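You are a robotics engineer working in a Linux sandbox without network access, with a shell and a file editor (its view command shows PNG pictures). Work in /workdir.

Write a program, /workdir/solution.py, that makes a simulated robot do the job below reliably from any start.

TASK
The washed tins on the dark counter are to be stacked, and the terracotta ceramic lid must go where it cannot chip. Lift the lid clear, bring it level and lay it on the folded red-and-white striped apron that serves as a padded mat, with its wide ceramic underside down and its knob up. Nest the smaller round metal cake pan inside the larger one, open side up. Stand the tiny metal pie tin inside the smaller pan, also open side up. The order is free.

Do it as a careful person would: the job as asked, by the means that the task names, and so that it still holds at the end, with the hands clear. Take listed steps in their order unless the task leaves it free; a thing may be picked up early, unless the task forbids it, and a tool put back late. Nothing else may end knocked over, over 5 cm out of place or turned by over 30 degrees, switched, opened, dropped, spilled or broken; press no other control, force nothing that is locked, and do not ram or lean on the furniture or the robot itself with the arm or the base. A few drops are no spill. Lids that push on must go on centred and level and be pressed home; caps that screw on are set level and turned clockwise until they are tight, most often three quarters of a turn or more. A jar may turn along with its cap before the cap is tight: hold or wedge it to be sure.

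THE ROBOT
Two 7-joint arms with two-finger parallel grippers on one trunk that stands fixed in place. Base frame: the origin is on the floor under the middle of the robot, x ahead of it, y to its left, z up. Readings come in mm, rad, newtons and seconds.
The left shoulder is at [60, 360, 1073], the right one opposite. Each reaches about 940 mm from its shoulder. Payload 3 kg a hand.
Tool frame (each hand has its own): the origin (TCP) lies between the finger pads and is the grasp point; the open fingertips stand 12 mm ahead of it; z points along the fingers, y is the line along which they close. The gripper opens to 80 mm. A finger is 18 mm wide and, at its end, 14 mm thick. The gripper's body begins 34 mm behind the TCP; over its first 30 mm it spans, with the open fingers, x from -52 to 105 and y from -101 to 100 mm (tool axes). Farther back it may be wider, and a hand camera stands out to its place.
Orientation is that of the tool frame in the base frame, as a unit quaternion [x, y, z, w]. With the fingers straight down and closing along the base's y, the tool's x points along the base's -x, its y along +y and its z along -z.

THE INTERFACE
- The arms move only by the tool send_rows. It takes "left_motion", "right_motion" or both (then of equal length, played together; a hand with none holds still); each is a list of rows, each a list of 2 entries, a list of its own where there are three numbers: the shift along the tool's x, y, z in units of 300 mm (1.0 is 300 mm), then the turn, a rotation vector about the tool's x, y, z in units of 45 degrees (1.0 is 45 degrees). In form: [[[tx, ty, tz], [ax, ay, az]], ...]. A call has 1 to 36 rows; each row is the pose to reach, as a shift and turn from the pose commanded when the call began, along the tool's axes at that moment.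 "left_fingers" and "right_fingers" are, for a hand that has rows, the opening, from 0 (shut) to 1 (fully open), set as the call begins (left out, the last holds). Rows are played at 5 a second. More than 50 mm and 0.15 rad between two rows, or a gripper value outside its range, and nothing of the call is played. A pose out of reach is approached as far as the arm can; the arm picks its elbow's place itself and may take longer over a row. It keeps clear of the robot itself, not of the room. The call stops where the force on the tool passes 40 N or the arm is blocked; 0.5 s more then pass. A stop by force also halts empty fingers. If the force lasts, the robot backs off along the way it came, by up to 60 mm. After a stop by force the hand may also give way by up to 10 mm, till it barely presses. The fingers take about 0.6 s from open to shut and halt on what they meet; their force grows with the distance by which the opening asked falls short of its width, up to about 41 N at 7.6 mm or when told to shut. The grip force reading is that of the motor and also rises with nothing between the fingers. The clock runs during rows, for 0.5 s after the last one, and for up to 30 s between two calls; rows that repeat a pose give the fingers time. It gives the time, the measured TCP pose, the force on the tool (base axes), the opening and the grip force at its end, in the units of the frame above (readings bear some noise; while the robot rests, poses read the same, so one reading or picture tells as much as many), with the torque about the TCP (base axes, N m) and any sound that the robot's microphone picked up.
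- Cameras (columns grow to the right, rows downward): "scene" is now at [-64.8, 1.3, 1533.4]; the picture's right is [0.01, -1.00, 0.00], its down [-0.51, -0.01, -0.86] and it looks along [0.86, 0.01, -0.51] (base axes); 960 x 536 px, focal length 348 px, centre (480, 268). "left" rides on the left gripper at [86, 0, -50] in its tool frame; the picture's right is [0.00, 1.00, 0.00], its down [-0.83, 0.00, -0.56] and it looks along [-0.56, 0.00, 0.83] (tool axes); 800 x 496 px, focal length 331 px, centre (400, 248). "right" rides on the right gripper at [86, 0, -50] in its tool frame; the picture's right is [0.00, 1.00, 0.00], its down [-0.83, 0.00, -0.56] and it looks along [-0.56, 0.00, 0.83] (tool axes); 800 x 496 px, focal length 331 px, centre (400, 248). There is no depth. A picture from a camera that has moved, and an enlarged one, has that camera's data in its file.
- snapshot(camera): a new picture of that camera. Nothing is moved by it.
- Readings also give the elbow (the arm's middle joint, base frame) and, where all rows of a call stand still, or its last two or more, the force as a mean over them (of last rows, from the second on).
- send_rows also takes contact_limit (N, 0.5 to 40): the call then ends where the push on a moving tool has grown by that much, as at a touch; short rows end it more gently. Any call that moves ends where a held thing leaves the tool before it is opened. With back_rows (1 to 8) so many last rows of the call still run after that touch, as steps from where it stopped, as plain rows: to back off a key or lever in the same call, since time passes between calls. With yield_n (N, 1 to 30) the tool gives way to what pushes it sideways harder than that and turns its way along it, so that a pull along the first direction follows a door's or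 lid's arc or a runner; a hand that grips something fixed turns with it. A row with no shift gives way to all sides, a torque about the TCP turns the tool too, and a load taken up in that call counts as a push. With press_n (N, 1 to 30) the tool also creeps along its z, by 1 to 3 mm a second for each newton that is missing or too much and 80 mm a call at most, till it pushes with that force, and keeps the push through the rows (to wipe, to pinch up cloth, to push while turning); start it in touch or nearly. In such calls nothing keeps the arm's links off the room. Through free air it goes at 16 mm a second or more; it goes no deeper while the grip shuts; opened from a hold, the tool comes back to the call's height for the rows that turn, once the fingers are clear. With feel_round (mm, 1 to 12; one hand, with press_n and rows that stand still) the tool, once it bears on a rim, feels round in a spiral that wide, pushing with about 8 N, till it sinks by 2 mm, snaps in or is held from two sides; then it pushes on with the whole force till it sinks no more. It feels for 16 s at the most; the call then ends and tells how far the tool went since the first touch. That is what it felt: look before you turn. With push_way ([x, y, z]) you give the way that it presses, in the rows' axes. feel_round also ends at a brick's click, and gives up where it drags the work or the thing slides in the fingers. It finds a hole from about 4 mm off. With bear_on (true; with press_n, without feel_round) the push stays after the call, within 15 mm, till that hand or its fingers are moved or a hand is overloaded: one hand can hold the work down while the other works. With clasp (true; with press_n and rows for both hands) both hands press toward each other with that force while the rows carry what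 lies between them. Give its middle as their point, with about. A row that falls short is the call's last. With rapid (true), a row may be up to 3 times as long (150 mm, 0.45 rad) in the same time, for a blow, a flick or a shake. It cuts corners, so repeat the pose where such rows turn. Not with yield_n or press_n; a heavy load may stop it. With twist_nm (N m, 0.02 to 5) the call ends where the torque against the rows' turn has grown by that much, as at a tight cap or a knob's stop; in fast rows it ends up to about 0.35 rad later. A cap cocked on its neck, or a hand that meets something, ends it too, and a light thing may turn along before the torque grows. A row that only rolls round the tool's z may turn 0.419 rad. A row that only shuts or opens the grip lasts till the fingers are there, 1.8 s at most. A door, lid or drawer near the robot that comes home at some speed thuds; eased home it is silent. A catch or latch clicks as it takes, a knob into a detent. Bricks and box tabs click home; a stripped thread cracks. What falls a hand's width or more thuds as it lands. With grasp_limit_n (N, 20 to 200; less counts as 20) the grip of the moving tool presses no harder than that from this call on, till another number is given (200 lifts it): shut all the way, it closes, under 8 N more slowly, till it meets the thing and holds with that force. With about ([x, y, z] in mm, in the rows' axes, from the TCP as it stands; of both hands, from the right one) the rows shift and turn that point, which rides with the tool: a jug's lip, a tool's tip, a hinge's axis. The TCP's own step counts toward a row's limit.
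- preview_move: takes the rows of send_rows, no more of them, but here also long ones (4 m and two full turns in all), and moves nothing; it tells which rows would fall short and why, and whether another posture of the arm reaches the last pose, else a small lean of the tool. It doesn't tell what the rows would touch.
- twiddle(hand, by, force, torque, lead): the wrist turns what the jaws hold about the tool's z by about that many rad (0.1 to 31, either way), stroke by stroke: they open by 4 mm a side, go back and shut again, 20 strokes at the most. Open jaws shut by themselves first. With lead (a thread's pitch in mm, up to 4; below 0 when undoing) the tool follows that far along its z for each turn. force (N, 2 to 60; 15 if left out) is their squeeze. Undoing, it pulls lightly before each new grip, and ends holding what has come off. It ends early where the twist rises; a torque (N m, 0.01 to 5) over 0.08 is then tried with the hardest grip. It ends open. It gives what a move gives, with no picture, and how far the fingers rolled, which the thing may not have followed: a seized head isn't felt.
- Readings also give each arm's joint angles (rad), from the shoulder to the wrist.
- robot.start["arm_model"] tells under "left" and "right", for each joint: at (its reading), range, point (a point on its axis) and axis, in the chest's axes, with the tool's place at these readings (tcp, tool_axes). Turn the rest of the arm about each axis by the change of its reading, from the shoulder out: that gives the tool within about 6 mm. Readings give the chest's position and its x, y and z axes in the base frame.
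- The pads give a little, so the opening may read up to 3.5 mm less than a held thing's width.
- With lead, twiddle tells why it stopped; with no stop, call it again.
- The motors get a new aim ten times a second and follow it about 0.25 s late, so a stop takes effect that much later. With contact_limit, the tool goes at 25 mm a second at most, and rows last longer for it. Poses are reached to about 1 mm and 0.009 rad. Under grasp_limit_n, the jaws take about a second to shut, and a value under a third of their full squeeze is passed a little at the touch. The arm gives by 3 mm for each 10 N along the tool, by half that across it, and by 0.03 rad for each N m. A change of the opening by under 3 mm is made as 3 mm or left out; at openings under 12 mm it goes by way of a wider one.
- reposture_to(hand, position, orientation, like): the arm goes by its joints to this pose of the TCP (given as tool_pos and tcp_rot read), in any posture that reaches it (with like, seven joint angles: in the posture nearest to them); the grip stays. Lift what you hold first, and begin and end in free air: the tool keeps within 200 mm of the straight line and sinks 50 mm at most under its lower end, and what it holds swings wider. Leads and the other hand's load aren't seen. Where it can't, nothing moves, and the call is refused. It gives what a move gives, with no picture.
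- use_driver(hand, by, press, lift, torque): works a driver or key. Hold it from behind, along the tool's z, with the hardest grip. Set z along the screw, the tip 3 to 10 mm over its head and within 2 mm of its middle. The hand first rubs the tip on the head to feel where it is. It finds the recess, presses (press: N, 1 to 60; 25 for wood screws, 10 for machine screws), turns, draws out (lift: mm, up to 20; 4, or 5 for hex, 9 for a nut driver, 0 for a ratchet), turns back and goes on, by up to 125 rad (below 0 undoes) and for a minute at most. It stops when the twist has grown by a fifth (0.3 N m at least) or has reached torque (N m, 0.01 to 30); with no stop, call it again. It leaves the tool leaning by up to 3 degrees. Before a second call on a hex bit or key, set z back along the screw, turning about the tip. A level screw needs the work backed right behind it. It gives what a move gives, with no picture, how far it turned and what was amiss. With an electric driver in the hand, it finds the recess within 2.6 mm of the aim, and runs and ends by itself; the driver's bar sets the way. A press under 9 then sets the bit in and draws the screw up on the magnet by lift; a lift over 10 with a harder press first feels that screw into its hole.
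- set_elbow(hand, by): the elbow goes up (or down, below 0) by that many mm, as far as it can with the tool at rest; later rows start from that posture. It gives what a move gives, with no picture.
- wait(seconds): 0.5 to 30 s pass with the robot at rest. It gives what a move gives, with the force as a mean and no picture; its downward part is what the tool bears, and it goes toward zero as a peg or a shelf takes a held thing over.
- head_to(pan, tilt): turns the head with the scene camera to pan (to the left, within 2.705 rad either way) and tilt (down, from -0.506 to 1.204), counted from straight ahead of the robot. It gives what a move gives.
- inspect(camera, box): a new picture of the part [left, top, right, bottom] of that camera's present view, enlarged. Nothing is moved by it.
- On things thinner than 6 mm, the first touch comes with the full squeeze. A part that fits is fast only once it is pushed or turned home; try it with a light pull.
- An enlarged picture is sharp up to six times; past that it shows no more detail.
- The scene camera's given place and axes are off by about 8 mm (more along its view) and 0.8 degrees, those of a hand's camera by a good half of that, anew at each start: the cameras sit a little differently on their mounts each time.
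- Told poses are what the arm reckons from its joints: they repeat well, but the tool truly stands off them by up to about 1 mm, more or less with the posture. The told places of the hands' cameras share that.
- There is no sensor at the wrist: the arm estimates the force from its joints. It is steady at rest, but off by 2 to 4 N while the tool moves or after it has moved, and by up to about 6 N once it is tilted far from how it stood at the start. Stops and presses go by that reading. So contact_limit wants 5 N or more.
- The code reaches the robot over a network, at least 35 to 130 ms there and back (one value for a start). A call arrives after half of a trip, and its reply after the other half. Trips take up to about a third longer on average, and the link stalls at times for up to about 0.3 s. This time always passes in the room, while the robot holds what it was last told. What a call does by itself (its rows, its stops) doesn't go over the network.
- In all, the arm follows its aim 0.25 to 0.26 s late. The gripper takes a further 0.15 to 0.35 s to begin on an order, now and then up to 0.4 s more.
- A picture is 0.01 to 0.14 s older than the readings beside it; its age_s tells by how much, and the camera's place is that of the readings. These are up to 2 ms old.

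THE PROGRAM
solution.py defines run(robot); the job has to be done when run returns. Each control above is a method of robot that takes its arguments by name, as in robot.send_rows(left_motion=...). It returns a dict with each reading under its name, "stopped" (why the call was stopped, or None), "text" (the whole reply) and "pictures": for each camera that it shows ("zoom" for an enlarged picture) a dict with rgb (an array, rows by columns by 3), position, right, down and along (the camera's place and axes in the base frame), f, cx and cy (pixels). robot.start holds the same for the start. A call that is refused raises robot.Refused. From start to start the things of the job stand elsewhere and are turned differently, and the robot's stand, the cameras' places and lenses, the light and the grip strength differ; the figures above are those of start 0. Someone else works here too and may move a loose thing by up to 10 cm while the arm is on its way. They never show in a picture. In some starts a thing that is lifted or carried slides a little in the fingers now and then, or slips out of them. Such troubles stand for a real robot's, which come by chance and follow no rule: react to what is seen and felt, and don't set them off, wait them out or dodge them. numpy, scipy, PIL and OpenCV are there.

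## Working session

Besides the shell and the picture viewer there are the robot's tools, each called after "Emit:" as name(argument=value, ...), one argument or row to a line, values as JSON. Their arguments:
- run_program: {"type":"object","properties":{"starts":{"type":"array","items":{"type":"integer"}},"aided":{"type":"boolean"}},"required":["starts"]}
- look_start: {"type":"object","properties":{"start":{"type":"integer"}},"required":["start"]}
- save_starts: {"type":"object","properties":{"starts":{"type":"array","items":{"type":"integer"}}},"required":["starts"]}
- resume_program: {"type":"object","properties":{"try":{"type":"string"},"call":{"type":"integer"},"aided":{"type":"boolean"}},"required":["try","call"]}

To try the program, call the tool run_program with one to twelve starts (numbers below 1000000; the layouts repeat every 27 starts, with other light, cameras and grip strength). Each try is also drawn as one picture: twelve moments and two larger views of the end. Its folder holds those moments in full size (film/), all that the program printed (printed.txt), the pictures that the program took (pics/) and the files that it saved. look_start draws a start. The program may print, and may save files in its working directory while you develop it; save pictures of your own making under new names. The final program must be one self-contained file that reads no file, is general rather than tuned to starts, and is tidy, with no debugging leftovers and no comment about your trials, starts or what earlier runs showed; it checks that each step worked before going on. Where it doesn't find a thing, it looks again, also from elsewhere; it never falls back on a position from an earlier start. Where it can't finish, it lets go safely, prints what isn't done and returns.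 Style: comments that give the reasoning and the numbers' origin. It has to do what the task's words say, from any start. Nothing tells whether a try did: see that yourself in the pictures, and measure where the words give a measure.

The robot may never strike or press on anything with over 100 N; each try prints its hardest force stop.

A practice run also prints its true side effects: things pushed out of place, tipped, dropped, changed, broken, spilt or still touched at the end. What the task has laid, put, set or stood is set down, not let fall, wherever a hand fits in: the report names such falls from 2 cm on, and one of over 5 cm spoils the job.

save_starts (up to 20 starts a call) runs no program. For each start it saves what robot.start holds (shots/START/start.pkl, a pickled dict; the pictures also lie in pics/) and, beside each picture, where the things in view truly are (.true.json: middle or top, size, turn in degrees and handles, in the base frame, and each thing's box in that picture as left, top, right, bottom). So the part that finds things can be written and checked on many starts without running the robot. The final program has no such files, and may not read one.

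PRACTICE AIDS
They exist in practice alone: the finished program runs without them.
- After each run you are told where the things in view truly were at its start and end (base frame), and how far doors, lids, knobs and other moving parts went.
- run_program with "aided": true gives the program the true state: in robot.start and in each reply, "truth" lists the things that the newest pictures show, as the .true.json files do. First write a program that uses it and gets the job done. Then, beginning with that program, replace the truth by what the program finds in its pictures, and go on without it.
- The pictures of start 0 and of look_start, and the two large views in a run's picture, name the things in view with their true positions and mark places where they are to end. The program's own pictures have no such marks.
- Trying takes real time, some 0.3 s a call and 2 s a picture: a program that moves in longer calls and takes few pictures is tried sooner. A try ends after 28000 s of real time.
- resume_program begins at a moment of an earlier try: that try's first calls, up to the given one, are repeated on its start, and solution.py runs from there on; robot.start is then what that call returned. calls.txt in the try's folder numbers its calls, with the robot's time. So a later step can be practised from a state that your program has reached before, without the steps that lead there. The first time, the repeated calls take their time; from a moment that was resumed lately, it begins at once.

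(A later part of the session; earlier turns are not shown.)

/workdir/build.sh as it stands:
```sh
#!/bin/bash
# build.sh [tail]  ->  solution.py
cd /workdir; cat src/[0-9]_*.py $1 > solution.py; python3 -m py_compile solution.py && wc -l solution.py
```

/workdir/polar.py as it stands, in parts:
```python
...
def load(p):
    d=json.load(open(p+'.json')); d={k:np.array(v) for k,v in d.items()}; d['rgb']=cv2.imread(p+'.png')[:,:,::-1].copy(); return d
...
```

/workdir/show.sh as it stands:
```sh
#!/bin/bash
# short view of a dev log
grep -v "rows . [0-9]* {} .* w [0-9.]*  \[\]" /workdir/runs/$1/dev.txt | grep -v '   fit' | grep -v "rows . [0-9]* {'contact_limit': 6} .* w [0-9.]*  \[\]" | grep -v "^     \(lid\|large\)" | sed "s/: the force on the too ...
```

Emit:
run_program(
  starts=[24,25,1,10,11,14],
  aided=true,
)

```text
start 24: the program ran to its end; ended at 252 s after 149 calls; force stops 0; side effects: none; picture: runs/018_start24/film.png
truly, at the start (base frame, mm): filter lid middle [609.0, -70.0, 993.0], turned 0.0 degrees; folded apron middle [793.0, -334.0, 915.0], turned -46.0 degrees; small cake pan middle [620.0, 194.0, 931.0], turned 166.0 degrees; empty pie tin middle [957.0, 197.0, 917.0], turned 63.0 degrees; dirty pan top [620.0, 194.0, 909.0], turned 166.0 degrees; round cake pan middle [606.0, -70.0, 936.0], turned 0.0 degrees; cocoa tub lid middle [646.0, 415.0, 1086.0], turned 0.0 degrees; cocoa tub middle [646.0, 415.0, 996.0], turned 0.0 degrees; yellow macaron drawer middle [899.0, -244.0, 1273.0], slid to 0.0 (shut 0.0, open 115.0); green macaron drawer middle [899.0, -116.0, 1273.0], slid to 0.0 (shut 0.0, open 115.0); purple butterfly drawer middle [899.0, -244.0, 1358.0], slid to 0.0 (shut 0.0, open 115.0); brown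 leaf drawer middle [899.0, -116.0, 1358.0], slid to 0.0 (shut 0.0, open 115.0); orange butterfly drawer middle [899.0, -372.0, 1358.0], slid to 0.0 (shut 0.0, open 115.0)
truly, at the end (base frame, mm): filter lid middle [789.0, -327.0, 952.0], turned -12.0 degrees; folded apron middle [793.0, -334.0, 915.0], turned -46.0 degrees; small cake pan middle [608.0, -74.0, 935.0], turned 167.0 degrees; round pan top [603.0, -69.0, 909.0], turned 1.0 degrees; empty pie tin middle [609.0, -74.0, 925.0], turned 41.0 degrees; dirty pan top [608.0, -74.0, 913.0], turned 167.0 degrees; cocoa tub lid middle [646.0, 415.0, 1086.0], turned 0.0 degrees; brown macaron drawer middle [899.0, -372.0, 1273.0], slid to 0.0 (shut 0.0, open 115.0); orange butterfly drawer middle [899.0, -372.0, 1358.0], slid to 0.0 (shut 0.0, open 115.0); white heart drawer middle [899.0, -372.0, 1443.0], slid to 0.0 (shut 0.0, open 115.0); yellow macaron drawer middle [899.0, -244.0, 1273.0], slid to 0.0 (shut 0.0, open 115.0); pink macaron drawer middle [899.0, 12.0, 1273.0], slid to 0.0 (shut 0.0, open 115.0); green leaf drawer middle [899.0, 12.0, 1358.0], slid to 0.0 (shut 0.0, open 115.0); purple butterfly drawer middle [899.0, -244.0, 1358.0], slid to 0.0 (shut 0.0, open 115.0); gold star drawer middle [899.0, 12.0, 1443.0], slid to 0.0 (shut 0.0, open 115.0); red heart drawer middle [899.0, -244.0, 1443.0], slid to 0.0 (shut 0.0, open 115.0)
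truly, parts that move: yellow macaron drawer slides from 0 (shut) to 115 (open) mm: 0 at the start, 0 to 0 on the way, 0 at the end; green macaron drawer slides from 0 (shut) to 115 (open) mm: 0 at the start, 0 to 0 on the way, 0 at the end; purple butterfly drawer slides from 0 (shut) to 115 (open) mm: 0 at the start, 0 to 0 on the way, 0 at the end; brown leaf drawer slides from 0 (shut) to 115 (open) mm: 0 at the start, 0 to 0 on the way, 0 at the end; orange butterfly drawer slides from 0 (shut) to 115 (open) mm: 0 at the start, 0 to 0 on the way, 0 at the end; white heart drawer slides from 0 (shut) to 115 (open) mm: 0 at the start, 0 to 0 on the way, 0 at the end; red heart drawer slides from 0 (shut) to 115 (open) mm: 0 at the start, 0 to 0 on the way, 0 at the end; yellow rose drawer slides from 0 (shut) to 115 (open) mm: 0 at the start, 0 to 0 on the way, 0 at the end
Setback: the small pan is no longer where it was
Done: the lid lies on the apron, and the pans and the tin are nested.

start 25: the program ran to its end; ended at 214 s after 126 calls; force stops 0; side effects: none; picture: runs/018_start25/film.png
truly, at the start (base frame, mm): filter lid middle [643.0, -222.0, 993.0], turned 0.0 degrees; folded apron middle [661.0, -481.0, 915.0], turned -165.0 degrees; small cake pan middle [593.0, 25.0, 931.0], turned -23.0 degrees; empty pie tin middle [808.0, -118.0, 917.0], turned -102.0 degrees; dirty pan top [593.0, 25.0, 909.0], turned -23.0 degrees; cocoa tub lid middle [680.0, 263.0, 1086.0], turned 0.0 degrees; round cake pan middle [640.0, -222.0, 936.0], turned 0.0 degrees; cocoa tub middle [680.0, 263.0, 996.0], turned 0.0 degrees; pink macaron drawer middle [899.0, -88.0, 1273.0], slid to 0.0 (shut 0.0, open 115.0); green leaf drawer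 middle [899.0, -88.0, 1358.0], slid to 0.0 (shut 0.0, open 115.0); yellow macaron drawer middle [899.0, -344.0, 1273.0], slid to 0.0 (shut 0.0, open 115.0); brown macaron drawer middle [899.0, -472.0, 1273.0], slid to 0.0 (shut 0.0, open 115.0); purple butterfly drawer middle [899.0, -344.0, 1358.0], slid to 0.0 (shut 0.0, open 115.0); green macaron drawer middle [899.0, -216.0, 1273.0], slid to 0.0 (shut 0.0, open 115.0); gold star drawer middle [899.0, -88.0, 1443.0], slid to 0.0 (shut 0.0, open 115.0); orange butterfly drawer middle [899.0, -472.0, 1358.0], slid to 0.0 (shut 0.0, open 115.0)
truly, at the end (base frame, mm): filter lid middle [659.0, -471.0, 952.0], turned -12.0 degrees; folded apron middle [661.0, -481.0, 915.0], turned -165.0 degrees; small cake pan middle [644.0, -225.0, 935.0], turned -21.0 degrees; round pan top [638.0, -220.0, 909.0], turned 0.0 degrees; empty pie tin middle [643.0, -225.0, 925.0], turned -109.0 degrees; dirty pan top [644.0, -225.0, 913.0], turned -21.0 degrees; cocoa tub lid middle [680.0, 263.0, 1086.0], turned 0.0 degrees; yellow macaron drawer middle [899.0, -344.0, 1273.0], slid to 0.0 (shut 0.0, open 115.0); brown macaron drawer middle [899.0, -472.0, 1273.0], slid to 0.0 (shut 0.0, open 115.0); purple butterfly drawer middle [899.0, -344.0, 1358.0], slid to 0.0 (shut 0.0, open 115.0); orange butterfly drawer middle [899.0, -472.0, 1358.0], slid to 0.0 (shut 0.0, open 115.0); cocoa tub middle [680.0, 263.0, 996.0], turned 0.0 degrees; red heart drawer middle [899.0, -344.0, 1443.0], slid to 0.0 (shut 0.0, open 115.0); white heart drawer middle [899.0, -472.0, 1443.0], slid to 0.0 (shut 0.0, open 115.0); oats tub lid middle [705.0, 458.0, 1076.0], turned 0.0 degrees; green macaron drawer middle [899.0, -216.0, 1273.0],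 slid to 0.0 (shut 0.0, open 115.0)
truly, parts that move: pink macaron drawer slides from 0 (shut) to 115 (open) mm: 0 at the start, 0 to 0 on the way, 0 at the end; green leaf drawer slides from 0 (shut) to 115 (open) mm: 0 at the start, 0 to 0 on the way, 0 at the end; yellow macaron drawer slides from 0 (shut) to 115 (open) mm: 0 at the start, 0 to 0 on the way, 0 at the end; brown macaron drawer slides from 0 (shut) to 115 (open) mm: 0 at the start, 0 to 0 on the way, 0 at the end; purple butterfly drawer slides from 0 (shut) to 115 (open) mm: 0 at the start, 0 to 0 on the way, 0 at the end; green macaron drawer slides from 0 (shut) to 115 (open) mm: 0 at the start, 0 to 0 on the way, 0 at the end; gold star drawer slides from 0 (shut) to 115 (open) mm: 0 at the start, 0 to 0 on the way, 0 at the end; orange butterfly drawer slides from 0 (shut) to 115 (open) mm: 0 at the start, 0 to 0 on the way, 0 at the end
Done: the lid lies on the apron, and the pans and the tin are nested.

start 1: the program ran to its end; ended at 207 s after 123 calls; force stops 0; side effects: none; picture: runs/018_start1/film.png
truly, at the start (base frame, mm): filter lid middle [676.0, -120.0, 993.0], turned 0.0 degrees; folded apron middle [726.0, -426.0, 915.0], turned 111.0 degrees; small cake pan middle [686.0, 111.0, 931.0], turned -119.0 degrees; empty pie tin middle [851.0, 225.0, 917.0], turned -99.0 degrees; dirty pan top [686.0, 111.0, 909.0], turned -119.0 degrees; cocoa tub lid middle [713.0, 365.0, 1086.0], turned 0.0 degrees; round cake pan middle [673.0, -120.0, 936.0], turned 0.0 degrees; cocoa tub middle [713.0, 365.0, 996.0], turned 0.0 degrees; yellow macaron drawer middle [899.0, -294.0, 1273.0], slid to 0.0 (shut 0.0, open 115.0); green macaron drawer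 middle [899.0, -166.0, 1273.0], slid to 0.0 (shut 0.0, open 115.0); purple butterfly drawer middle [899.0, -294.0, 1358.0], slid to 0.0 (shut 0.0, open 115.0); brown leaf drawer middle [899.0, -166.0, 1358.0], slid to 0.0 (shut 0.0, open 115.0); pink macaron drawer middle [899.0, -38.0, 1273.0], slid to 0.0 (shut 0.0, open 115.0); red heart drawer middle [899.0, -294.0, 1443.0], slid to 0.0 (shut 0.0, open 115.0); blue star drawer middle [899.0, -166.0, 1443.0], slid to 0.0 (shut 0.0, open 115.0); green leaf drawer middle [899.0, -38.0, 1358.0], slid to 0.0 (shut 0.0, open 115.0)
truly, at the end (base frame, mm): filter lid middle [726.0, -421.0, 952.0], turned -13.0 degrees; folded apron middle [726.0, -426.0, 915.0], turned 111.0 degrees; small cake pan middle [677.0, -122.0, 935.0], turned -119.0 degrees; round pan top [670.0, -119.0, 909.0], turned -1.0 degrees; empty pie tin middle [677.0, -123.0, 925.0], turned -113.0 degrees; dirty pan top [677.0, -122.0, 913.0], turned -119.0 degrees; cocoa tub lid middle [713.0, 365.0, 1086.0], turned 0.0 degrees; brown macaron drawer middle [899.0, -422.0, 1273.0], slid to 0.0 (shut 0.0, open 115.0); orange butterfly drawer middle [899.0, -422.0, 1358.0], slid to 0.0 (shut 0.0, open 115.0); yellow macaron drawer middle [899.0, -294.0, 1273.0], slid to 0.0 (shut 0.0, open 115.0); purple butterfly drawer middle [899.0, -294.0, 1358.0], slid to 0.0 (shut 0.0, open 115.0); white heart drawer middle [899.0, -422.0, 1443.0], slid to 0.0 (shut 0.0, open 115.0); red heart drawer middle [899.0, -294.0, 1443.0], slid to 0.0 (shut 0.0, open 115.0); pink macaron drawer middle [899.0, -38.0, 1273.0], slid to 0.0 (shut 0.0, open 115.0); cocoa tub middle [713.0, 365.0, 996.0], turned 0.0 degrees; green leaf drawer middle [899.0, -38.0, 1358.0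], slid to 0.0 (shut 0.0, open 115.0)
truly, parts that move: yellow macaron drawer slides from 0 (shut) to 115 (open) mm: 0 at the start, 0 to 0 on the way, 0 at the end; green macaron drawer slides from 0 (shut) to 115 (open) mm: 0 at the start, 0 to 0 on the way, 0 at the end; purple butterfly drawer slides from 0 (shut) to 115 (open) mm: 0 at the start, 0 to 0 on the way, 0 at the end; brown leaf drawer slides from 0 (shut) to 115 (open) mm: 0 at the start, 0 to 0 on the way, 0 at the end; pink macaron drawer slides from 0 (shut) to 115 (open) mm: 0 at the start, 0 to 0 on the way, 0 at the end; red heart drawer slides from 0 (shut) to 115 (open) mm: 0 at the start, 0 to 0 on the way, 0 at the end; blue star drawer slides from 0 (shut) to 115 (open) mm: 0 at the start, 0 to 0 on the way, 0 at the end; green leaf drawer slides from 0 (shut) to 115 (open) mm: 0 at the start, 0 to 0 on the way, 0 at the end
Done: the lid lies on the apron, and the pans and the tin are nested.

start 10: the program ran to its end; ended at 257 s after 141 calls; force stops 0; side effects: none; picture: runs/018_start10/film.png
truly, at the start (base frame, mm): filter lid middle [643.0, -153.0, 993.0], turned 0.0 degrees; folded apron middle [682.0, -432.0, 915.0], turned 107.0 degrees; small cake pan middle [599.0, 123.0, 931.0], turned -10.0 degrees; empty pie tin middle [795.0, 183.0, 917.0], turned 34.0 degrees; dirty pan top [599.0, 123.0, 909.0], turned -10.0 degrees; cocoa tub lid middle [680.0, 332.0, 1086.0], turned 0.0 degrees; round cake pan middle [640.0, -153.0, 936.0], turned 0.0 degrees; cocoa tub middle [680.0, 332.0, 996.0], turned 0.0 degrees; yellow macaron drawer middle [899.0, -294.0, 1273.0], slid to 0.0 (shut 0.0, open 115.0); green macaron drawer middle [899.0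, -166.0, 1273.0], slid to 0.0 (shut 0.0, open 115.0); purple butterfly drawer middle [899.0, -294.0, 1358.0], slid to 0.0 (shut 0.0, open 115.0); pink macaron drawer middle [899.0, -38.0, 1273.0], slid to 0.0 (shut 0.0, open 115.0); orange butterfly drawer middle [899.0, -422.0, 1358.0], slid to 0.0 (shut 0.0, open 115.0); green leaf drawer middle [899.0, -38.0, 1358.0], slid to 0.0 (shut 0.0, open 115.0); oats tub lid middle [705.0, 527.0, 1076.0], turned 0.0 degrees; lid middle [900.0, 412.0, 1260.0], turned -70.0 degrees
truly, at the end (base frame, mm): filter lid middle [682.0, -425.0, 952.0], turned -17.0 degrees; folded apron middle [682.0, -432.0, 915.0], turned 107.0 degrees; small cake pan middle [643.0, -155.0, 935.0], turned -14.0 degrees; round pan top [637.0, -150.0, 909.0], turned -1.0 degrees; empty pie tin middle [645.0, -156.0, 925.0], turned 79.0 degrees; dirty pan top [643.0, -155.0, 913.0], turned -14.0 degrees; cocoa tub lid middle [680.0, 332.0, 1086.0], turned 0.0 degrees; brown macaron drawer middle [899.0, -422.0, 1273.0], slid to 0.0 (shut 0.0, open 115.0); orange butterfly drawer middle [899.0, -422.0, 1358.0], slid to 0.0 (shut 0.0, open 115.0); yellow macaron drawer middle [899.0, -294.0, 1273.0], slid to 0.0 (shut 0.0, open 115.0); purple butterfly drawer middle [899.0, -294.0, 1358.0], slid to 0.0 (shut 0.0, open 115.0); white heart drawer middle [899.0, -422.0, 1443.0], slid to 0.0 (shut 0.0, open 115.0); cocoa tub middle [680.0, 332.0, 996.0], turned 0.0 degrees; red heart drawer middle [899.0, -294.0, 1443.0], slid to 0.0 (shut 0.0, open 115.0); pink macaron drawer middle [899.0, -38.0, 1273.0], slid to 0.0 (shut 0.0, open 115.0); green leaf drawer middle [899.0, -38.0, 1358.0], slid to 0.0 (shut 0.0, open 115.0)
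truly, parts that move: yellow macaron drawer slides from 0 (shut) to 115 (open) mm: 0 at the start, 0 to 0 on the way, 0 at the end; green macaron drawer slides from 0 (shut) to 115 (open) mm: 0 at the start, 0 to 0 on the way, 0 at the end; purple butterfly drawer slides from 0 (shut) to 115 (open) mm: 0 at the start, 0 to 0 on the way, 0 at the end; pink macaron drawer slides from 0 (shut) to 115 (open) mm: 0 at the start, 0 to 0 on the way, 0 at the end; orange butterfly drawer slides from 0 (shut) to 115 (open) mm: 0 at the start, 0 to 0 on the way, 0 at the end; green leaf drawer slides from 0 (shut) to 115 (open) mm: 0 at the start, 0 to 0 on the way, 0 at the end; gold star drawer slides from 0 (shut) to 115 (open) mm: 0 at the start, 0 to 0 on the way, 0 at the end; white heart drawer slides from 0 (shut) to 115 (open) mm: 0 at the start, 0 to 0 on the way, 0 at the end
Setback: stopped in row 7 (left hand): the held thing left the tool; the commanded pose is now the measured one
Setback: stopped in row 5 (left hand): the held thing left the tool; the commanded pose is now the measured one
Done: the lid lies on the apron, and the pans and the tin are nested.

start 11: the program ran to its end; ended at 199 s after 122 calls; force stops 0; side effects: none; picture: runs/018_start11/film.png
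truly, at the start (base frame, mm): filter lid middle [643.0, -113.0, 993.0], turned 0.0 degrees; folded apron middle [821.0, -378.0, 915.0], turned -165.0 degrees; small cake pan middle [774.0, 131.0, 931.0], turned 86.0 degrees; empty pie tin middle [881.0, -25.0, 917.0], turned 157.0 degrees; dirty pan top [774.0, 131.0, 909.0], turned 86.0 degrees; round cake pan middle [640.0, -113.0, 936.0], turned 0.0 degrees; cocoa tub lid middle [680.0, 372.0, 1086.0], turned 0.0 degrees; pink macaron drawer middle [899.0, 12.0, 1273.0], slid to 0.0 (shut 0.0, open 115.0); yellow macaron drawer middle [899.0, -244.0, 1273.0], slid to 0.0 (shut 0.0, open 115.0); green leaf drawer middle [899.0, 12.0, 1358.0], slid to 0.0 (shut 0.0, open 115.0); purple butterfly drawer middle [899.0, -244.0, 1358.0], slid to 0.0 (shut 0.0, open 115.0); green macaron drawer middle [899.0, -116.0, 1273.0], slid to 0.0 (shut 0.0, open 115.0); cocoa tub middle [680.0, 372.0, 996.0], turned 0.0 degrees; orange butterfly drawer middle [899.0, -372.0, 1358.0], slid to 0.0 (shut 0.0, open 115.0); brown leaf drawer middle [899.0, -116.0, 1358.0], slid to 0.0 (shut 0.0, open 115.0)
truly, at the end (base frame, mm): filter lid middle [817.0, -371.0, 952.0], turned -13.0 degrees; folded apron middle [821.0, -378.0, 915.0], turned -165.0 degrees; small cake pan middle [647.0, -115.0, 935.0], turned 69.0 degrees; round pan top [638.0, -110.0, 909.0], turned 0.0 degrees; empty pie tin middle [648.0, -113.0, 925.0], turned 173.0 degrees; dirty pan top [647.0, -115.0, 913.0], turned 69.0 degrees; cocoa tub lid middle [680.0, 372.0, 1086.0], turned 0.0 degrees; brown macaron drawer middle [899.0, -372.0, 1273.0], slid to 0.0 (shut 0.0, open 115.0); orange butterfly drawer middle [899.0, -372.0, 1358.0], slid to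 0.0 (shut 0.0, open 115.0); yellow macaron drawer middle [899.0, -244.0, 1273.0], slid to 0.0 (shut 0.0, open 115.0); pink macaron drawer middle [899.0, 12.0, 1273.0], slid to 0.0 (shut 0.0, open 115.0); purple butterfly drawer middle [899.0, -244.0, 1358.0], slid to 0.0 (shut 0.0, open 115.0); green leaf drawer middle [899.0, 12.0, 1358.0], slid to 0.0 (shut 0.0, open 115.0); cocoa tub middle [680.0, 372.0, 996.0], turned 0.0 degrees; green macaron drawer middle [899.0, -116.0, 1273.0], slid to 0.0 (shut 0.0, open 115.0); brown leaf drawer middle [899.0, -116.0, 1358.0], slid to 0.0 (shut 0.0, open 115.0)
truly, parts that move: pink macaron drawer slides from 0 (shut) to 115 (open) mm: 0 at the start, 0 to 0 on the way, 0 at the end; yellow macaron drawer slides from 0 (shut) to 115 (open) mm: 0 at the start, 0 to 0 on the way, 0 at the end; green leaf drawer slides from 0 (shut) to 115 (open) mm: 0 at the start, 0 to 0 on the way, 0 at the end; purple butterfly drawer slides from 0 (shut) to 115 (open) mm: 0 at the start, 0 to 0 on the way, 0 at the end; green macaron drawer slides from 0 (shut) to 115 (open) mm: 0 at the start, 0 to 0 on the way, 0 at the end; orange butterfly drawer slides from 0 (shut) to 115 (open) mm: 0 at the start, 0 to 0 on the way, 0 at the end; brown leaf drawer slides from 0 (shut) to 115 (open) mm: 0 at the start, 0 to 0 on the way, 0 at the end; counter middle drawer slides from 0 (shut) to 330 (open) mm: 0 at the start, 0 to 0 on the way, 0 at the end
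Done: the lid lies on the apron, and the pans and the tin are nested.

start 14: the program ran to its end; ended at 229 s after 138 calls; force stops 0; side effects: none; picture: runs/018_start14/film.png
truly, at the start (base frame, mm): filter lid middle [643.0, -198.0, 993.0], turned 0.0 degrees; folded apron middle [787.0, -480.0, 915.0], turned -81.0 degrees; small cake pan middle [643.0, 52.0, 931.0], turned -78.0 degrees; empty pie tin middle [850.0, -208.0, 917.0], turned -168.0 degrees; dirty pan top [643.0, 52.0, 909.0], turned -78.0 degrees; cocoa tub lid middle [680.0, 287.0, 1086.0], turned 0.0 degrees; cocoa tub middle [680.0, 287.0, 996.0], turned 0.0 degrees; round cake pan middle [640.0, -198.0, 936.0], turned 0.0 degrees; pink macaron drawer middle [899.0, -88.0, 1273.0], slid to 0.0 (shut 0.0, open 115.0); green leaf drawer middle [899.0, -88.0, 1358.0], slid to 0.0 (shut 0.0, open 115.0); green macaron drawer middle [899.0, -216.0, 1273.0], slid to 0.0 (shut 0.0, open 115.0)
truly, at the end (base frame, mm): filter lid middle [784.0, -468.0, 952.0], turned 0.0 degrees; folded apron middle [787.0, -480.0, 915.0], turned -81.0 degrees; small cake pan middle [644.0, -200.0, 935.0], turned -90.0 degrees; round pan top [638.0, -195.0, 909.0], turned 0.0 degrees; empty pie tin middle [645.0, -200.0, 925.0], turned -179.0 degrees; dirty pan top [644.0, -200.0, 913.0], turned -90.0 degrees; cocoa tub lid middle [680.0, 287.0, 1086.0], turned 0.0 degrees; yellow macaron drawer middle [899.0, -344.0, 1273.0], slid to 0.0 (shut 0.0, open 115.0); brown macaron drawer middle [899.0, -472.0, 1273.0], slid to 0.0 (shut 0.0, open 115.0); purple butterfly drawer middle [899.0, -344.0, 1358.0], slid to 0.0 (shut 0.0, open 115.0); orange butterfly drawer middle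 [899.0, -472.0, 1358.0], slid to 0.0 (shut 0.0, open 115.0); cocoa tub middle [680.0, 287.0, 996.0], turned 0.0 degrees; green macaron drawer middle [899.0, -216.0, 1273.0], slid to 0.0 (shut 0.0, open 115.0); brown leaf drawer middle [899.0, -216.0, 1358.0], slid to 0.0 (shut 0.0, open 115.0); oats tub lid middle [705.0, 482.0, 1076.0], turned 0.0 degrees; cinnamon jar middle [900.0, 367.0, 1180.0], turned -70.0 degrees
truly, parts that move: pink macaron drawer slides from 0 (shut) to 115 (open) mm: 0 at the start, 0 to 0 on the way, 0 at the end; green leaf drawer slides from 0 (shut) to 115 (open) mm: 0 at the start, 0 to 0 on the way, 0 at the end; green macaron drawer slides from 0 (shut) to 115 (open) mm: 0 at the start, 0 to 0 on the way, 0 at the end; yellow macaron drawer slides from 0 (shut) to 115 (open) mm: 0 at the start, 0 to 0 on the way, 0 at the end; brown macaron drawer slides from 0 (shut) to 115 (open) mm: 0 at the start, 0 to 0 on the way, 0 at the end; purple butterfly drawer slides from 0 (shut) to 115 (open) mm: 0 at the start, 0 to 0 on the way, 0 at the end; orange butterfly drawer slides from 0 (shut) to 115 (open) mm: 0 at the start, 0 to 0 on the way, 0 at the end; brown leaf drawer slides from 0 (shut) to 115 (open) mm: 0 at the start, 0 to 0 on the way, 0 at the end
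Setback: the small pan is no longer where it was
Done: the lid lies on the apron, and the pans and the tin are nested.
```

```bash
cd /workdir && ./show.sh 018_start10 170 | sed -n 1,75p
```

```text
[22] calibrate 97s [array([-2.7, 5.6, -1.9, 1.1, 5.8, -4.9]), array([ 2.7, -1.1, -5.5, 1.6, 2.1, 1.8])]
[24] survey 5s wall 1015.0 end -530.0 tub [680.2 333.3 901.8] ([ 682., -426., 925.]), yaw=18)
 small pan [599.2 123.5 903.7] tilt 0.7 err [-0.2 0.4 -1.3] true tilt 0
 pie tin [794.5 183.1 904.4] tilt 1.2 err [-0.7 0.2 -1.1] true tilt 0
[24] plan lid ('lift', 'right', [0.4, 0.14, -0.91], array([ 682., -426., 925.]), -13, 19)
[29] reach_for 16s lid [ 644.7 -152.5 964.3] tilt 3.9 err [-0.2 0.6 -1.7] true tilt 3
[30] rows r 6 {'right_fingers': 0.0, 200} [641.3, -152.6, 1011.5] F [1.1, -2.2, 2.0] w 33.1 []
[33] see_held 0s lid [ 644.7 -153.4 993.5] tilt 4.9 err [-0.5 -2.1 -1.6] true tilt 4
[33] see_goal 0s [ 682. -429. 925.]
[36] see_held 0s lid [ 680.6 -428.2 981.8] tilt 2.2 err [-0.1 -1.2 -2.2] true tilt 1
[36] see_goal 0s [ 682. -426. 925.]
[39] rows r 10 {'contact_limit': 6} [684.2, -424.3, 977.9] F [0.2, -0.2, -2.8] w 32.9 stopped in row 7 (right hand)
[40] rows r 6 {'contact_limit': 6} [684.2, -424.6, 977.6] F [-0.2, -0.1, -2.5] w 32.9 stopped in row 3 (right hand)
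[42] see_held 0s lid [ 681.7 -424.9 926.3] tilt 2.1 err [-0.5 -0.8 -0.7] true tilt 1
[42] lower 18s True
[43] rows r 6 {'right_fingers': 1.0, 200} [683.8, -424.6, 977.3] F [-0.3, -0.6, 0.5] w 80.0 []
[45] move 71s lid
[48] survey 8s wall 1015.0 end -530.0 tub [680.1 333.4 902. ] ([ 682., -426., 925.]), yaw=18)
 small pan [599.1 123.4 903.8] tilt 0.6 err [-0.2 0.3 -1.2] true tilt 0
 pie tin [794.5 183.1 904.4] tilt 1.0 err [-0.6 0.1 -1.1] true tilt 0
[48] plan small pan ('lift', 'left', [0.14, -0.06, -0.99], array([ 640. , -152.6, 908.1]), -9, 16)
[51] rows l 6 {'left_fingers': 0.45} [529.7, 154.1, 1015.6] F [0.3, 0.1, 1.2] w 35.7 []
[55] reach_for 28s small pan [598.5 123.4 903.6] tilt 0.4 err [-0.7 0.5 -1.4] true tilt 0
[56] rows l 6 {'left_fingers': 0.0, 200} [529.8, 152.8, 939.8] F [0.4, 0.1, 0.7] w 2.9 []
[59] see_held 0s small pan [596.9 128.3 990.4] tilt 1.6 err [-2.3 -0. -1.6] true tilt 2
[59] see_goal 0s [ 648.4 -154.2 908.1]
[62] see_held 0s small pan [ 651.5 -154.6 979.3] tilt 2.5 err [-0.4 0. -1.7] true tilt 2
[62] see_goal 0s [ 647.1 -155.2 908.1]
[65] rows l 10 {'contact_limit': 6} [581.8, -120.5, 950.5] F [1.4, -0.2, -0.8] w 2.9 stopped in row 7 (left hand)
[66] rows l 6 {'contact_limit': 6} [581.3, -120.1, 950.6] F [0.7, -0.5, -0.1] w 2.9 stopped in row 3 (left hand)
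[68] see_held 0s small pan [ 647.3 -153.8 908. ] tilt 1.6 err [-0.4 2. -4. ] true tilt 2
[68] lower 18s True
[69] rows l 6 {'left_fingers': 0.15625, 200} [581.4, -120.3, 951.8] F [1.9, -1.8, 0.9] w 12.5 []
[71] move 87s small pan
[73] rows l 6 {'left_fingers': 1.0} [568.7, 177.2, 1295.9] F [0.5, 0.1, 1.3] w 79.6 []
[75] survey 13s wall 1015.0 end -530.0 tub [680.4 334. 901.6] ([ 682., -426., 925.]), yaw=18)
 small pan [ 643.5 -155.4 907.8] tilt 0.7 err [ 0.2 -0.3 -1.2] true tilt 0
 pie tin [794.6 183. 904.6] tilt 1.4 err [-0.7 0.1 -0.9] true tilt 0
[75] plan pie tin ('lift', 'left', [0.0, 0.0, -1.0], array([ 643.5, -155.4, 911.8]), -14, 12)
[82] reach_for 30s pie tin [795.1 183.9 904.2] tilt 0.9 err [-0. 0.8 -1.3] true tilt 0
[83] rows l 6 {'left_fingers': 0.0, 20} [794.9, 183.6, 930.2] F [2.0, 1.3, -0.3] w 66.7 []
[86] see_held 0s pie tin [794.6 184.2 987. ] tilt 0.2 err [ 0.6 1.2 -1.5] true tilt 0
[86] see_goal 0s [ 643.7 -153.7 911.8]
[87] rows l 20 {} [744.1, 70.6, 1012.4] F [2.1, 0.5, -1.6] w 54.9 stopped in row 7 (left hand): the held thing left the tool; the commanded pose is now the measured one [
[91] rows l 6 {'left_fingers': 1.0, 200} [795.5, 183.0, 949.4] F [0.2, -2.0, 0.2] w 80.0 []
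[93] move RAISED Setback('stopped in row 7 (left hand): the held thing left the tool; the commanded pose is now the measured one')
[98] survey 28s wall 1015.0 end -530.0 tub [680.3 333.3 901.8] ([ 682., -426., 925.]), yaw=18)
 small pan [ 643.5 -155.7 908. ] tilt 0.6 err [ 0.3 -0.6 -1. ] true tilt 0
 pie tin [800. 82.1 904.6] tilt 1.5 err [-0.3 0.3 -1. ] true tilt 0
[98] plan pie tin ('lift', 'left', [0.47, -0.18, -0.87], array([580., 60., 905.]), -5, 23)
[103] reach_for 21s pie tin [799.4 83.1 903.9] tilt 0.8 err [-0.6 1.2 -1.6] true tilt 0
[104] rows l 6 {'left_fingers': 0.0, 20} [799.2, 83.3, 926.2] F [-0.2, -0.5, -0.3] w 63.8 []
[107] see_held 0s pie tin [801.1 83.9 925.3] tilt 0.6 err [-0.9 0.7 -1.2] true tilt 0
[107] see_goal 0s [580. 60. 905.]
[108] rows l 13 {} [719.1, 74.7, 947.7] F [1.6, -0.7, -1.2] w 46.4 stopped in row 5 (left hand): the held thing left the tool; the commanded pose is now the measured one 
[111] rows l 6 {'left_fingers': 1.0, 200} [799.2, 83.1, 945.5] F [0.7, -0.4, -0.6] w 79.6 []
[113] move RAISED Setback('stopped in row 5 (left hand): the held thing left the tool; the commanded pose is now the measured one')
[116] survey 9s wall 1015.0 end -530.0 tub [679.7 333.5 901.8] ([ 682., -426., 925.]), yaw=18)
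 small pan [ 643.4 -155.7 907.8] tilt 0.5 err [ 0.2 -0.5 -1.2] true tilt 0
 pie tin [772.9 75.4 904.2] tilt 1.7 err [-0.4 0.6 -1.3] true tilt 0
[116] plan pie tin ('lift', 'left', [0.0, 0.0, -1.0], array([ 643.4, -155.7, 911.8]), -10, 21)
[121] reach_for 20s pie tin [772.2 76.3 903.9] tilt 0.3 err [-0.7 1.3 -1.6] true tilt 0
[122] rows l 6 {'left_fingers': 0.0, 20} [772.3, 76.5, 930.1] F [1.9, 0.8, -0.6] w 63.1 []
[125] see_held 0s pie tin [772.5 77.2 986.8] tilt 1.1 err [-0.3 1.3 -0.7] true tilt 1
[125] see_goal 0s [ 643.4 -154.8 911.8]
[128] see_held 0s pie tin [ 641.9 -154.3 984.5] tilt 1.4 err [-1.9 1.6 -2. ] true tilt 1
[128] see_goal 0s [ 642.6 -154.2 911.8]
[131] rows l 10 {'contact_limit': 6} [644.3, -155.4, 938.1] F [0.1, 0.8, -1.5] w 61.9 stopped in row 8 (left hand)
[132] rows l 5 {'contact_limit': 6} [644.3, -155.5, 938.0] F [-0.4, 0.5, -1.3] w 61.9 stopped in row 3 (left hand)
[134] see_held 0s pie tin [ 644.2 -154.8 912.3] tilt 0.9 err [-0.8 1. -1.3] true tilt 0
[134] lower 23s True
[135] rows l 6 {'left_fingers': 1.0, 200} [644.3, -155.5, 938.0] F [-0.3, 0.5, -1.5] w 80.0 []
[137] move 84s pie tin
[141] survey 12s wall 1015.0 end -530.0 tub [680.4 334.1 901.8] ([ 682., -426., 925.]), yaw=18)
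 small pan [ 643.4 -155.6 907.6] tilt 0.5 err [ 0.2 -0.5 -1.4] true tilt 0
```

View /workdir/runs/018_start10/film.png

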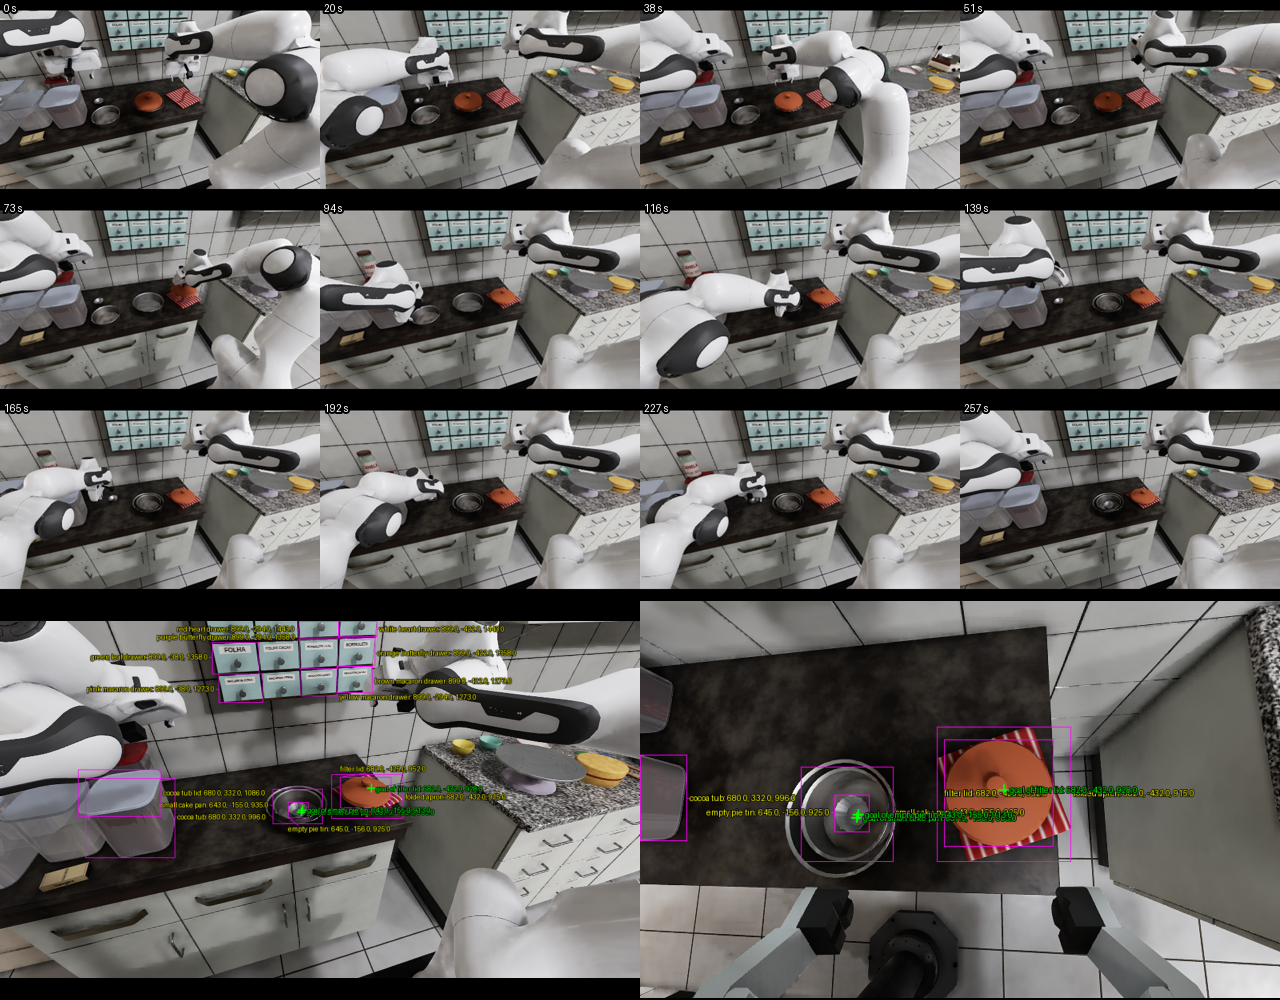

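```bash
cd /workdir && sed -n '/^\[83\]/,/^\[93\]/p' runs/018_start10/dev.txt | cut -c1-220; sed -n '/^\[104\]/,/^\[113\]/p' runs/018_start10/dev.txt | cut -c1-220; ls runs/018_start10/pics | grep png | tr '\n' ' '; cat mont.py; python3 - <<'E'
import pickle
st,log=pickle.load(open('runs/018_start10/log.pkl','rb'))
for i in (82,83,86,103,104,107): print(i+1, log[i][2]['text'][:700].replace('\n',' | '),'\n')
E
```

```text
[83]   rows l 6 {'left_fingers': 0.0, 'grasp_limit_n': 20} [794.9, 183.6, 930.2] F [2.0, 1.3, -0.3] w 66.7  []
[84]   rows l 6 {} [794.4, 183.6, 1013.3] F [1.4, 1.0, -1.1] w 66.7  []
[86]    fit pie tin (4, 4, 0.06) [794.6 184.2 987. ] 0.2 share 0.99 extent 1.03
[86]    fit pie tin (12, 12, 0.25) [794.6 184.2 987. ] 0.3 share 0.99 extent 1.03
[86] see_held 0s pie tin [794.6 184.2 987. ] tilt 0.2 err [ 0.6  1.2 -1.5] true tilt 0
[86] see_goal 0s [ 643.7 -153.7  911.8]
[87]   rows l 20 {} [744.1, 70.6, 1012.4] F [2.1, 0.5, -1.6] w 54.9 stopped in row 7 (left hand): the held thing left the tool; the commanded pose is now the measured one []
[88]   rows l 2 {'contact_limit': 6} [744.0, 70.4, 1012.3] F [2.1, 0.9, -2.1] w 35.0  []
[89]   rows l 23 {'contact_limit': 6} [783.5, 159.8, 963.9] F [2.5, -0.8, -0.9] w 0.0  []
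[90]   rows l 7 {'contact_limit': 6} [795.5, 183.0, 949.3] F [0.0, -2.0, 0.3] w 0.0  []
[91]   rows l 6 {'left_fingers': 1.0, 'grasp_limit_n': 200} [795.5, 183.0, 949.4] F [0.2, -2.0, 0.2] w 80.0  []
[92]   rows l 7 {'contact_limit': 6} [795.1, 183.3, 979.2] F [1.6, 0.0, -2.5] w 80.0  []
[93]   rows l 4 {} [795.2, 183.6, 1024.0] F [2.4, 0.4, -2.4] w 80.0  []
[104]   rows l 6 {'left_fingers': 0.0, 'grasp_limit_n': 20} [799.2, 83.3, 926.2] F [-0.2, -0.5, -0.3] w 63.8  []
[105]   rows l 3 {} [799.2, 83.0, 947.5] F [0.7, 0.8, -2.3] w 63.8  []
[107]    fit pie tin (4, 4, 0.06) [801.1  83.9 925.3] 0.6 share 1.00 extent 1.12
[107]    fit pie tin (12, 12, 0.25) [801.   83.8 925.3] 0.6 share 1.00 extent 1.14
[107] see_held 0s pie tin [801.1  83.9 925.3] tilt 0.6 err [-0.9  0.7 -1.2] true tilt 0
[107] see_goal 0s [580.  60. 905.]
[108]   rows l 13 {} [719.1, 74.7, 947.7] F [1.6, -0.7, -1.2] w 46.4 stopped in row 5 (left hand): the held thing left the tool; the commanded pose is now the measured one []
[109]   rows l 2 {'contact_limit': 6} [719.2, 74.8, 947.9] F [1.6, 1.4, -0.1] w 26.2  []
[110]   rows l 18 {'contact_limit': 6} [799.3, 83.5, 945.5] F [1.5, 0.3, -2.9] w 0.0  []
[111]   rows l 6 {'left_fingers': 1.0, 'grasp_limit_n': 200} [799.2, 83.1, 945.5] F [0.7, -0.4, -0.6] w 79.6  []
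[112]   rows l 8 {'contact_limit': 6} [784.8, 88.4, 971.3] F [1.2, 1.2, -0.4] w 79.6  []
[113]   rows l 4 {} [763.9, 97.3, 1010.5] F [0.1, 2.2, 0.5] w 79.6  []
000_left.png 000_right.png 000_scene.png 007_left.png 008_right.png 011_left.png 013_left.png 016_left.png 022_right.png 024_right.png 027_right.png 031_left.png 032_right.png 035_right.png 037_right.png 042_left.png 043_right.png 046_left.png 047_right.png 053_left.png 054_right.png 060_left.png 061_right.png 066_left.png 069_left.png 074_left.png 075_right.png 077_left.png 078_right.png 084_left.png 085_right.png 093_left.png 094_right.png 100_left.png 102_left.png 107_left.png 108_right.png 121_left.png 122_right.png 125_left.png 127_left.png 131_left.png 132_right.png 142_left.png 143_right.png 145_left.png 147_left.png 152_left.png 153_right.png 155_left.png 156_right.png 162_left.png 163_right.png 169_left.png 170_right.png import sys,cv2,numpy as np
def mont(files,out,cols,scale=1.0):
    ims=[cv2.imread(f) if isinstance(f,str) else f for f in files]
    ims=[cv2.resize(i,None,fx=scale,fy=scale,interpolation=cv2.INTER_AREA) for i in ims]
    h=max(i.shape[0] for i in ims);w=max(i.shape[1] for i in ims)
    rows=(len(ims)+cols-1)//cols
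    M=np.zeros((rows*h,cols*w,3),np.uint8)
    for k,i in enumerate(ims):
        M[k//cols*h:k//cols*h+i.shape[0],k%cols*w:k%cols*w+i.shape[1]]=i
    cv2.imwrite(out,M)
if __name__=='__main__':
    mont(sys.argv[4:],sys.argv[1],int(sys.argv[2]),float(sys.argv[3]))
83 time: 154.3 | left_tool_pos: [794.9, 183.6, 930.2] | left_tcp_rot: [-0.621, 0.784, -0.003, 0.005] | left_contact_force: [2.0, 1.3, -0.3] | left_mean force: [1.91, 1.43, -0.27] | left_torque: [0.06, 0.41, -0.04] | left_grip_width: 66.7 | left_finger_force: 16.6 | left_joint angles: [0.436, 0.827, -0.3, 1.223, 0.239, 1.114, 1.464] | left_elbow: [329.0, 260.9, 1229.2] | right_tool_pos: [569.5, -406.0, 1296.4] | right_tcp_rot: [0.931, -0.024, 0.36, -0.064] | right_contact_force: [0.3, -1.9, 2.3] | right_mean force: [0.2, -1.66, 2.25] | right_torque: [0.13, 0.19, 0.17] | right_grip_width: 80.0 | right_finger_force: 0.1 | right_joint angles: [0.909, -0.798, -0.784, 2.248, -0.698, 0.796, -2.693] | right_elbow: [-8.1, -541.9, 1335.1] |  

84 time: 156.2 | left_tool_pos: [794.4, 183.6, 1013.3] | left_tcp_rot: [-0.621, 0.784, -0.003, 0.005] | left_contact_force: [1.4, 1.0, -1.1] | left_torque: [-0.11, 0.29, -0.21] | left_grip_width: 66.7 | left_finger_force: 16.3 | left_joint angles: [0.431, 0.759, -0.309, 1.122, 0.216, 1.279, 1.48] | left_elbow: [319.9, 267.9, 1248.0] | right_tool_pos: [569.5, -406.0, 1296.4] | right_tcp_rot: [0.931, -0.024, 0.36, -0.064] | right_contact_force: [0.2, -1.4, 2.0] | right_torque: [-0.03, 0.16, 0.1] | right_grip_width: 80.0 | right_finger_force: 0.0 | right_joint angles: [0.909, -0.798, -0.784, 2.248, -0.698, 0.796, -2.693] | right_elbow: [-8.1, -541.9, 1335.1] | left joints allow a turn about the tool's z of: [5.411, -0.698] | chest p 

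87 time: 158.7 | left_tool_pos: [744.1, 70.6, 1012.4] | left_tcp_rot: [-0.588, 0.809, 0.0, 0.006] | left_contact_force: [2.1, 0.5, -1.6] | left_torque: [-0.02, 0.24, -0.17] | left_grip_width: 54.9 | left_finger_force: 0.1 | left_joint angles: [0.586, 0.7, -0.272, 1.216, 0.175, 1.241, 1.578] | left_elbow: [293.1, 232.1, 1262.9] | right_tool_pos: [569.4, -406.1, 1296.4] | right_tcp_rot: [0.931, -0.024, 0.36, -0.064] | right_contact_force: [0.1, -1.3, 2.2] | right_torque: [0.01, 0.22, 0.0] | right_grip_width: 80.0 | right_finger_force: 0.0 | right_joint angles: [0.909, -0.798, -0.784, 2.248, -0.698, 0.796, -2.693] | right_elbow: [-8.1, -541.9, 1335.1] | left joints allow a turn about the tool's z of: [5.585, -0.524] | chest position 

104 time: 199.4 | left_tool_pos: [799.2, 83.3, 926.2] | left_tcp_rot: [0.95, -0.168, 0.257, 0.051] | left_contact_force: [-0.2, -0.5, -0.3] | left_mean force: [-0.01, -0.59, -0.09] | left_torque: [-0.01, 0.15, -0.12] | left_grip_width: 63.8 | left_finger_force: 19.8 | left_joint angles: [0.599, 0.738, -0.265, 1.578, 0.431, 0.335, -3.416] | left_elbow: [297.0, 225.0, 1253.0] | right_tool_pos: [569.5, -406.0, 1296.4] | right_tcp_rot: [0.931, -0.024, 0.36, -0.064] | right_contact_force: [0.3, -0.6, 0.5] | right_mean force: [0.27, -0.39, 0.65] | right_torque: [-0.08, -0.08, -0.01] | right_grip_width: 80.0 | right_finger_force: 0.0 | right_joint angles: [0.909, -0.798, -0.784, 2.248, -0.696, 0.794, -2.693] | right_elbow: [-8.1, -542.1, 

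105 time: 200.7 | left_tool_pos: [799.2, 83.0, 947.5] | left_tcp_rot: [0.95, -0.168, 0.257, 0.05] | left_contact_force: [0.7, 0.8, -2.3] | left_torque: [0.02, 0.04, -0.46] | left_grip_width: 63.8 | left_finger_force: 19.4 | left_joint angles: [0.606, 0.703, -0.279, 1.58, 0.408, 0.368, -3.396] | left_elbow: [291.1, 228.1, 1263.2] | right_tool_pos: [569.6, -406.0, 1296.4] | right_tcp_rot: [0.931, -0.024, 0.36, -0.064] | right_contact_force: [0.3, -0.4, 0.6] | right_torque: [-0.09, -0.07, -0.02] | right_grip_width: 80.0 | right_finger_force: 0.1 | right_joint angles: [0.909, -0.798, -0.784, 2.248, -0.696, 0.794, -2.693] | right_elbow: [-8.1, -542.1, 1336.0] | left joints allow a turn about the tool's z of: [1.047, -5.76] | chest posi 

108 time: 202.7 | left_tool_pos: [719.1, 74.7, 947.7] | left_tcp_rot: [0.948, -0.182, 0.256, 0.057] | left_contact_force: [1.6, -0.7, -1.2] | left_torque: [0.12, 0.12, -0.16] | left_grip_width: 46.4 | left_finger_force: 0.0 | left_joint angles: [0.632, 0.499, -0.211, 1.916, 0.335, 0.215, -3.358] | left_elbow: [249.9, 243.0, 1311.9] | right_tool_pos: [569.5, -406.0, 1296.3] | right_tcp_rot: [0.931, -0.024, 0.36, -0.064] | right_contact_force: [0.1, -1.4, 0.5] | right_torque: [0.18, -0.14, 0.19] | right_grip_width: 80.0 | right_finger_force: 0.1 | right_joint angles: [0.909, -0.798, -0.784, 2.248, -0.696, 0.794, -2.693] | right_elbow: [-8.1, -542.1, 1336.0] | left joints allow a turn about the tool's z of: [1.222, -5.934] | chest po 
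```

```bash
cd /workdir && sed -n 80,88p runs/018_start10/calls.txt; cat > tail_slip.py <<'E'

def run(robot):
    def T(o):
        t=[t for t in o.get('truth',[]) if t['name']=='empty pie tin']
        return (t[0]['centre'],t[0]['tilt']) if t else None
    R=Rotation.from_quat(robot.start['left_tcp_rot']).as_matrix()
    for i in range(2):
        o=robot.wait(seconds=3); s=robot.snapshot(camera='left'); print('wait',o['time'],o['left_tool_pos'],o['left_grip_width'],T(s))
    d=np.array([-8,-18,0.])@R/300
    for i in range(12):
        o=robot.send_rows(left_motion=[[(d/2).tolist(),[0,0,0]],[d.tolist(),[0,0,0]]]); s=robot.snapshot(camera='left')
        print(o['time'],o['left_tool_pos'],o['left_grip_width'],o['left_finger_force'],T(s),o['stopped'])
        if o['left_grip_width']<30: break
E
./build.sh tail_slip.py
```

```text
80 148.9 s send_rows
81 149.0 s snapshot
82 151.5 s send_rows
83 154.3 s send_rows
84 156.2 s send_rows
85 156.2 s snapshot
86 156.4 s snapshot
87 158.7 s send_rows
88 159.7 s send_rows
1323 solution.py
```

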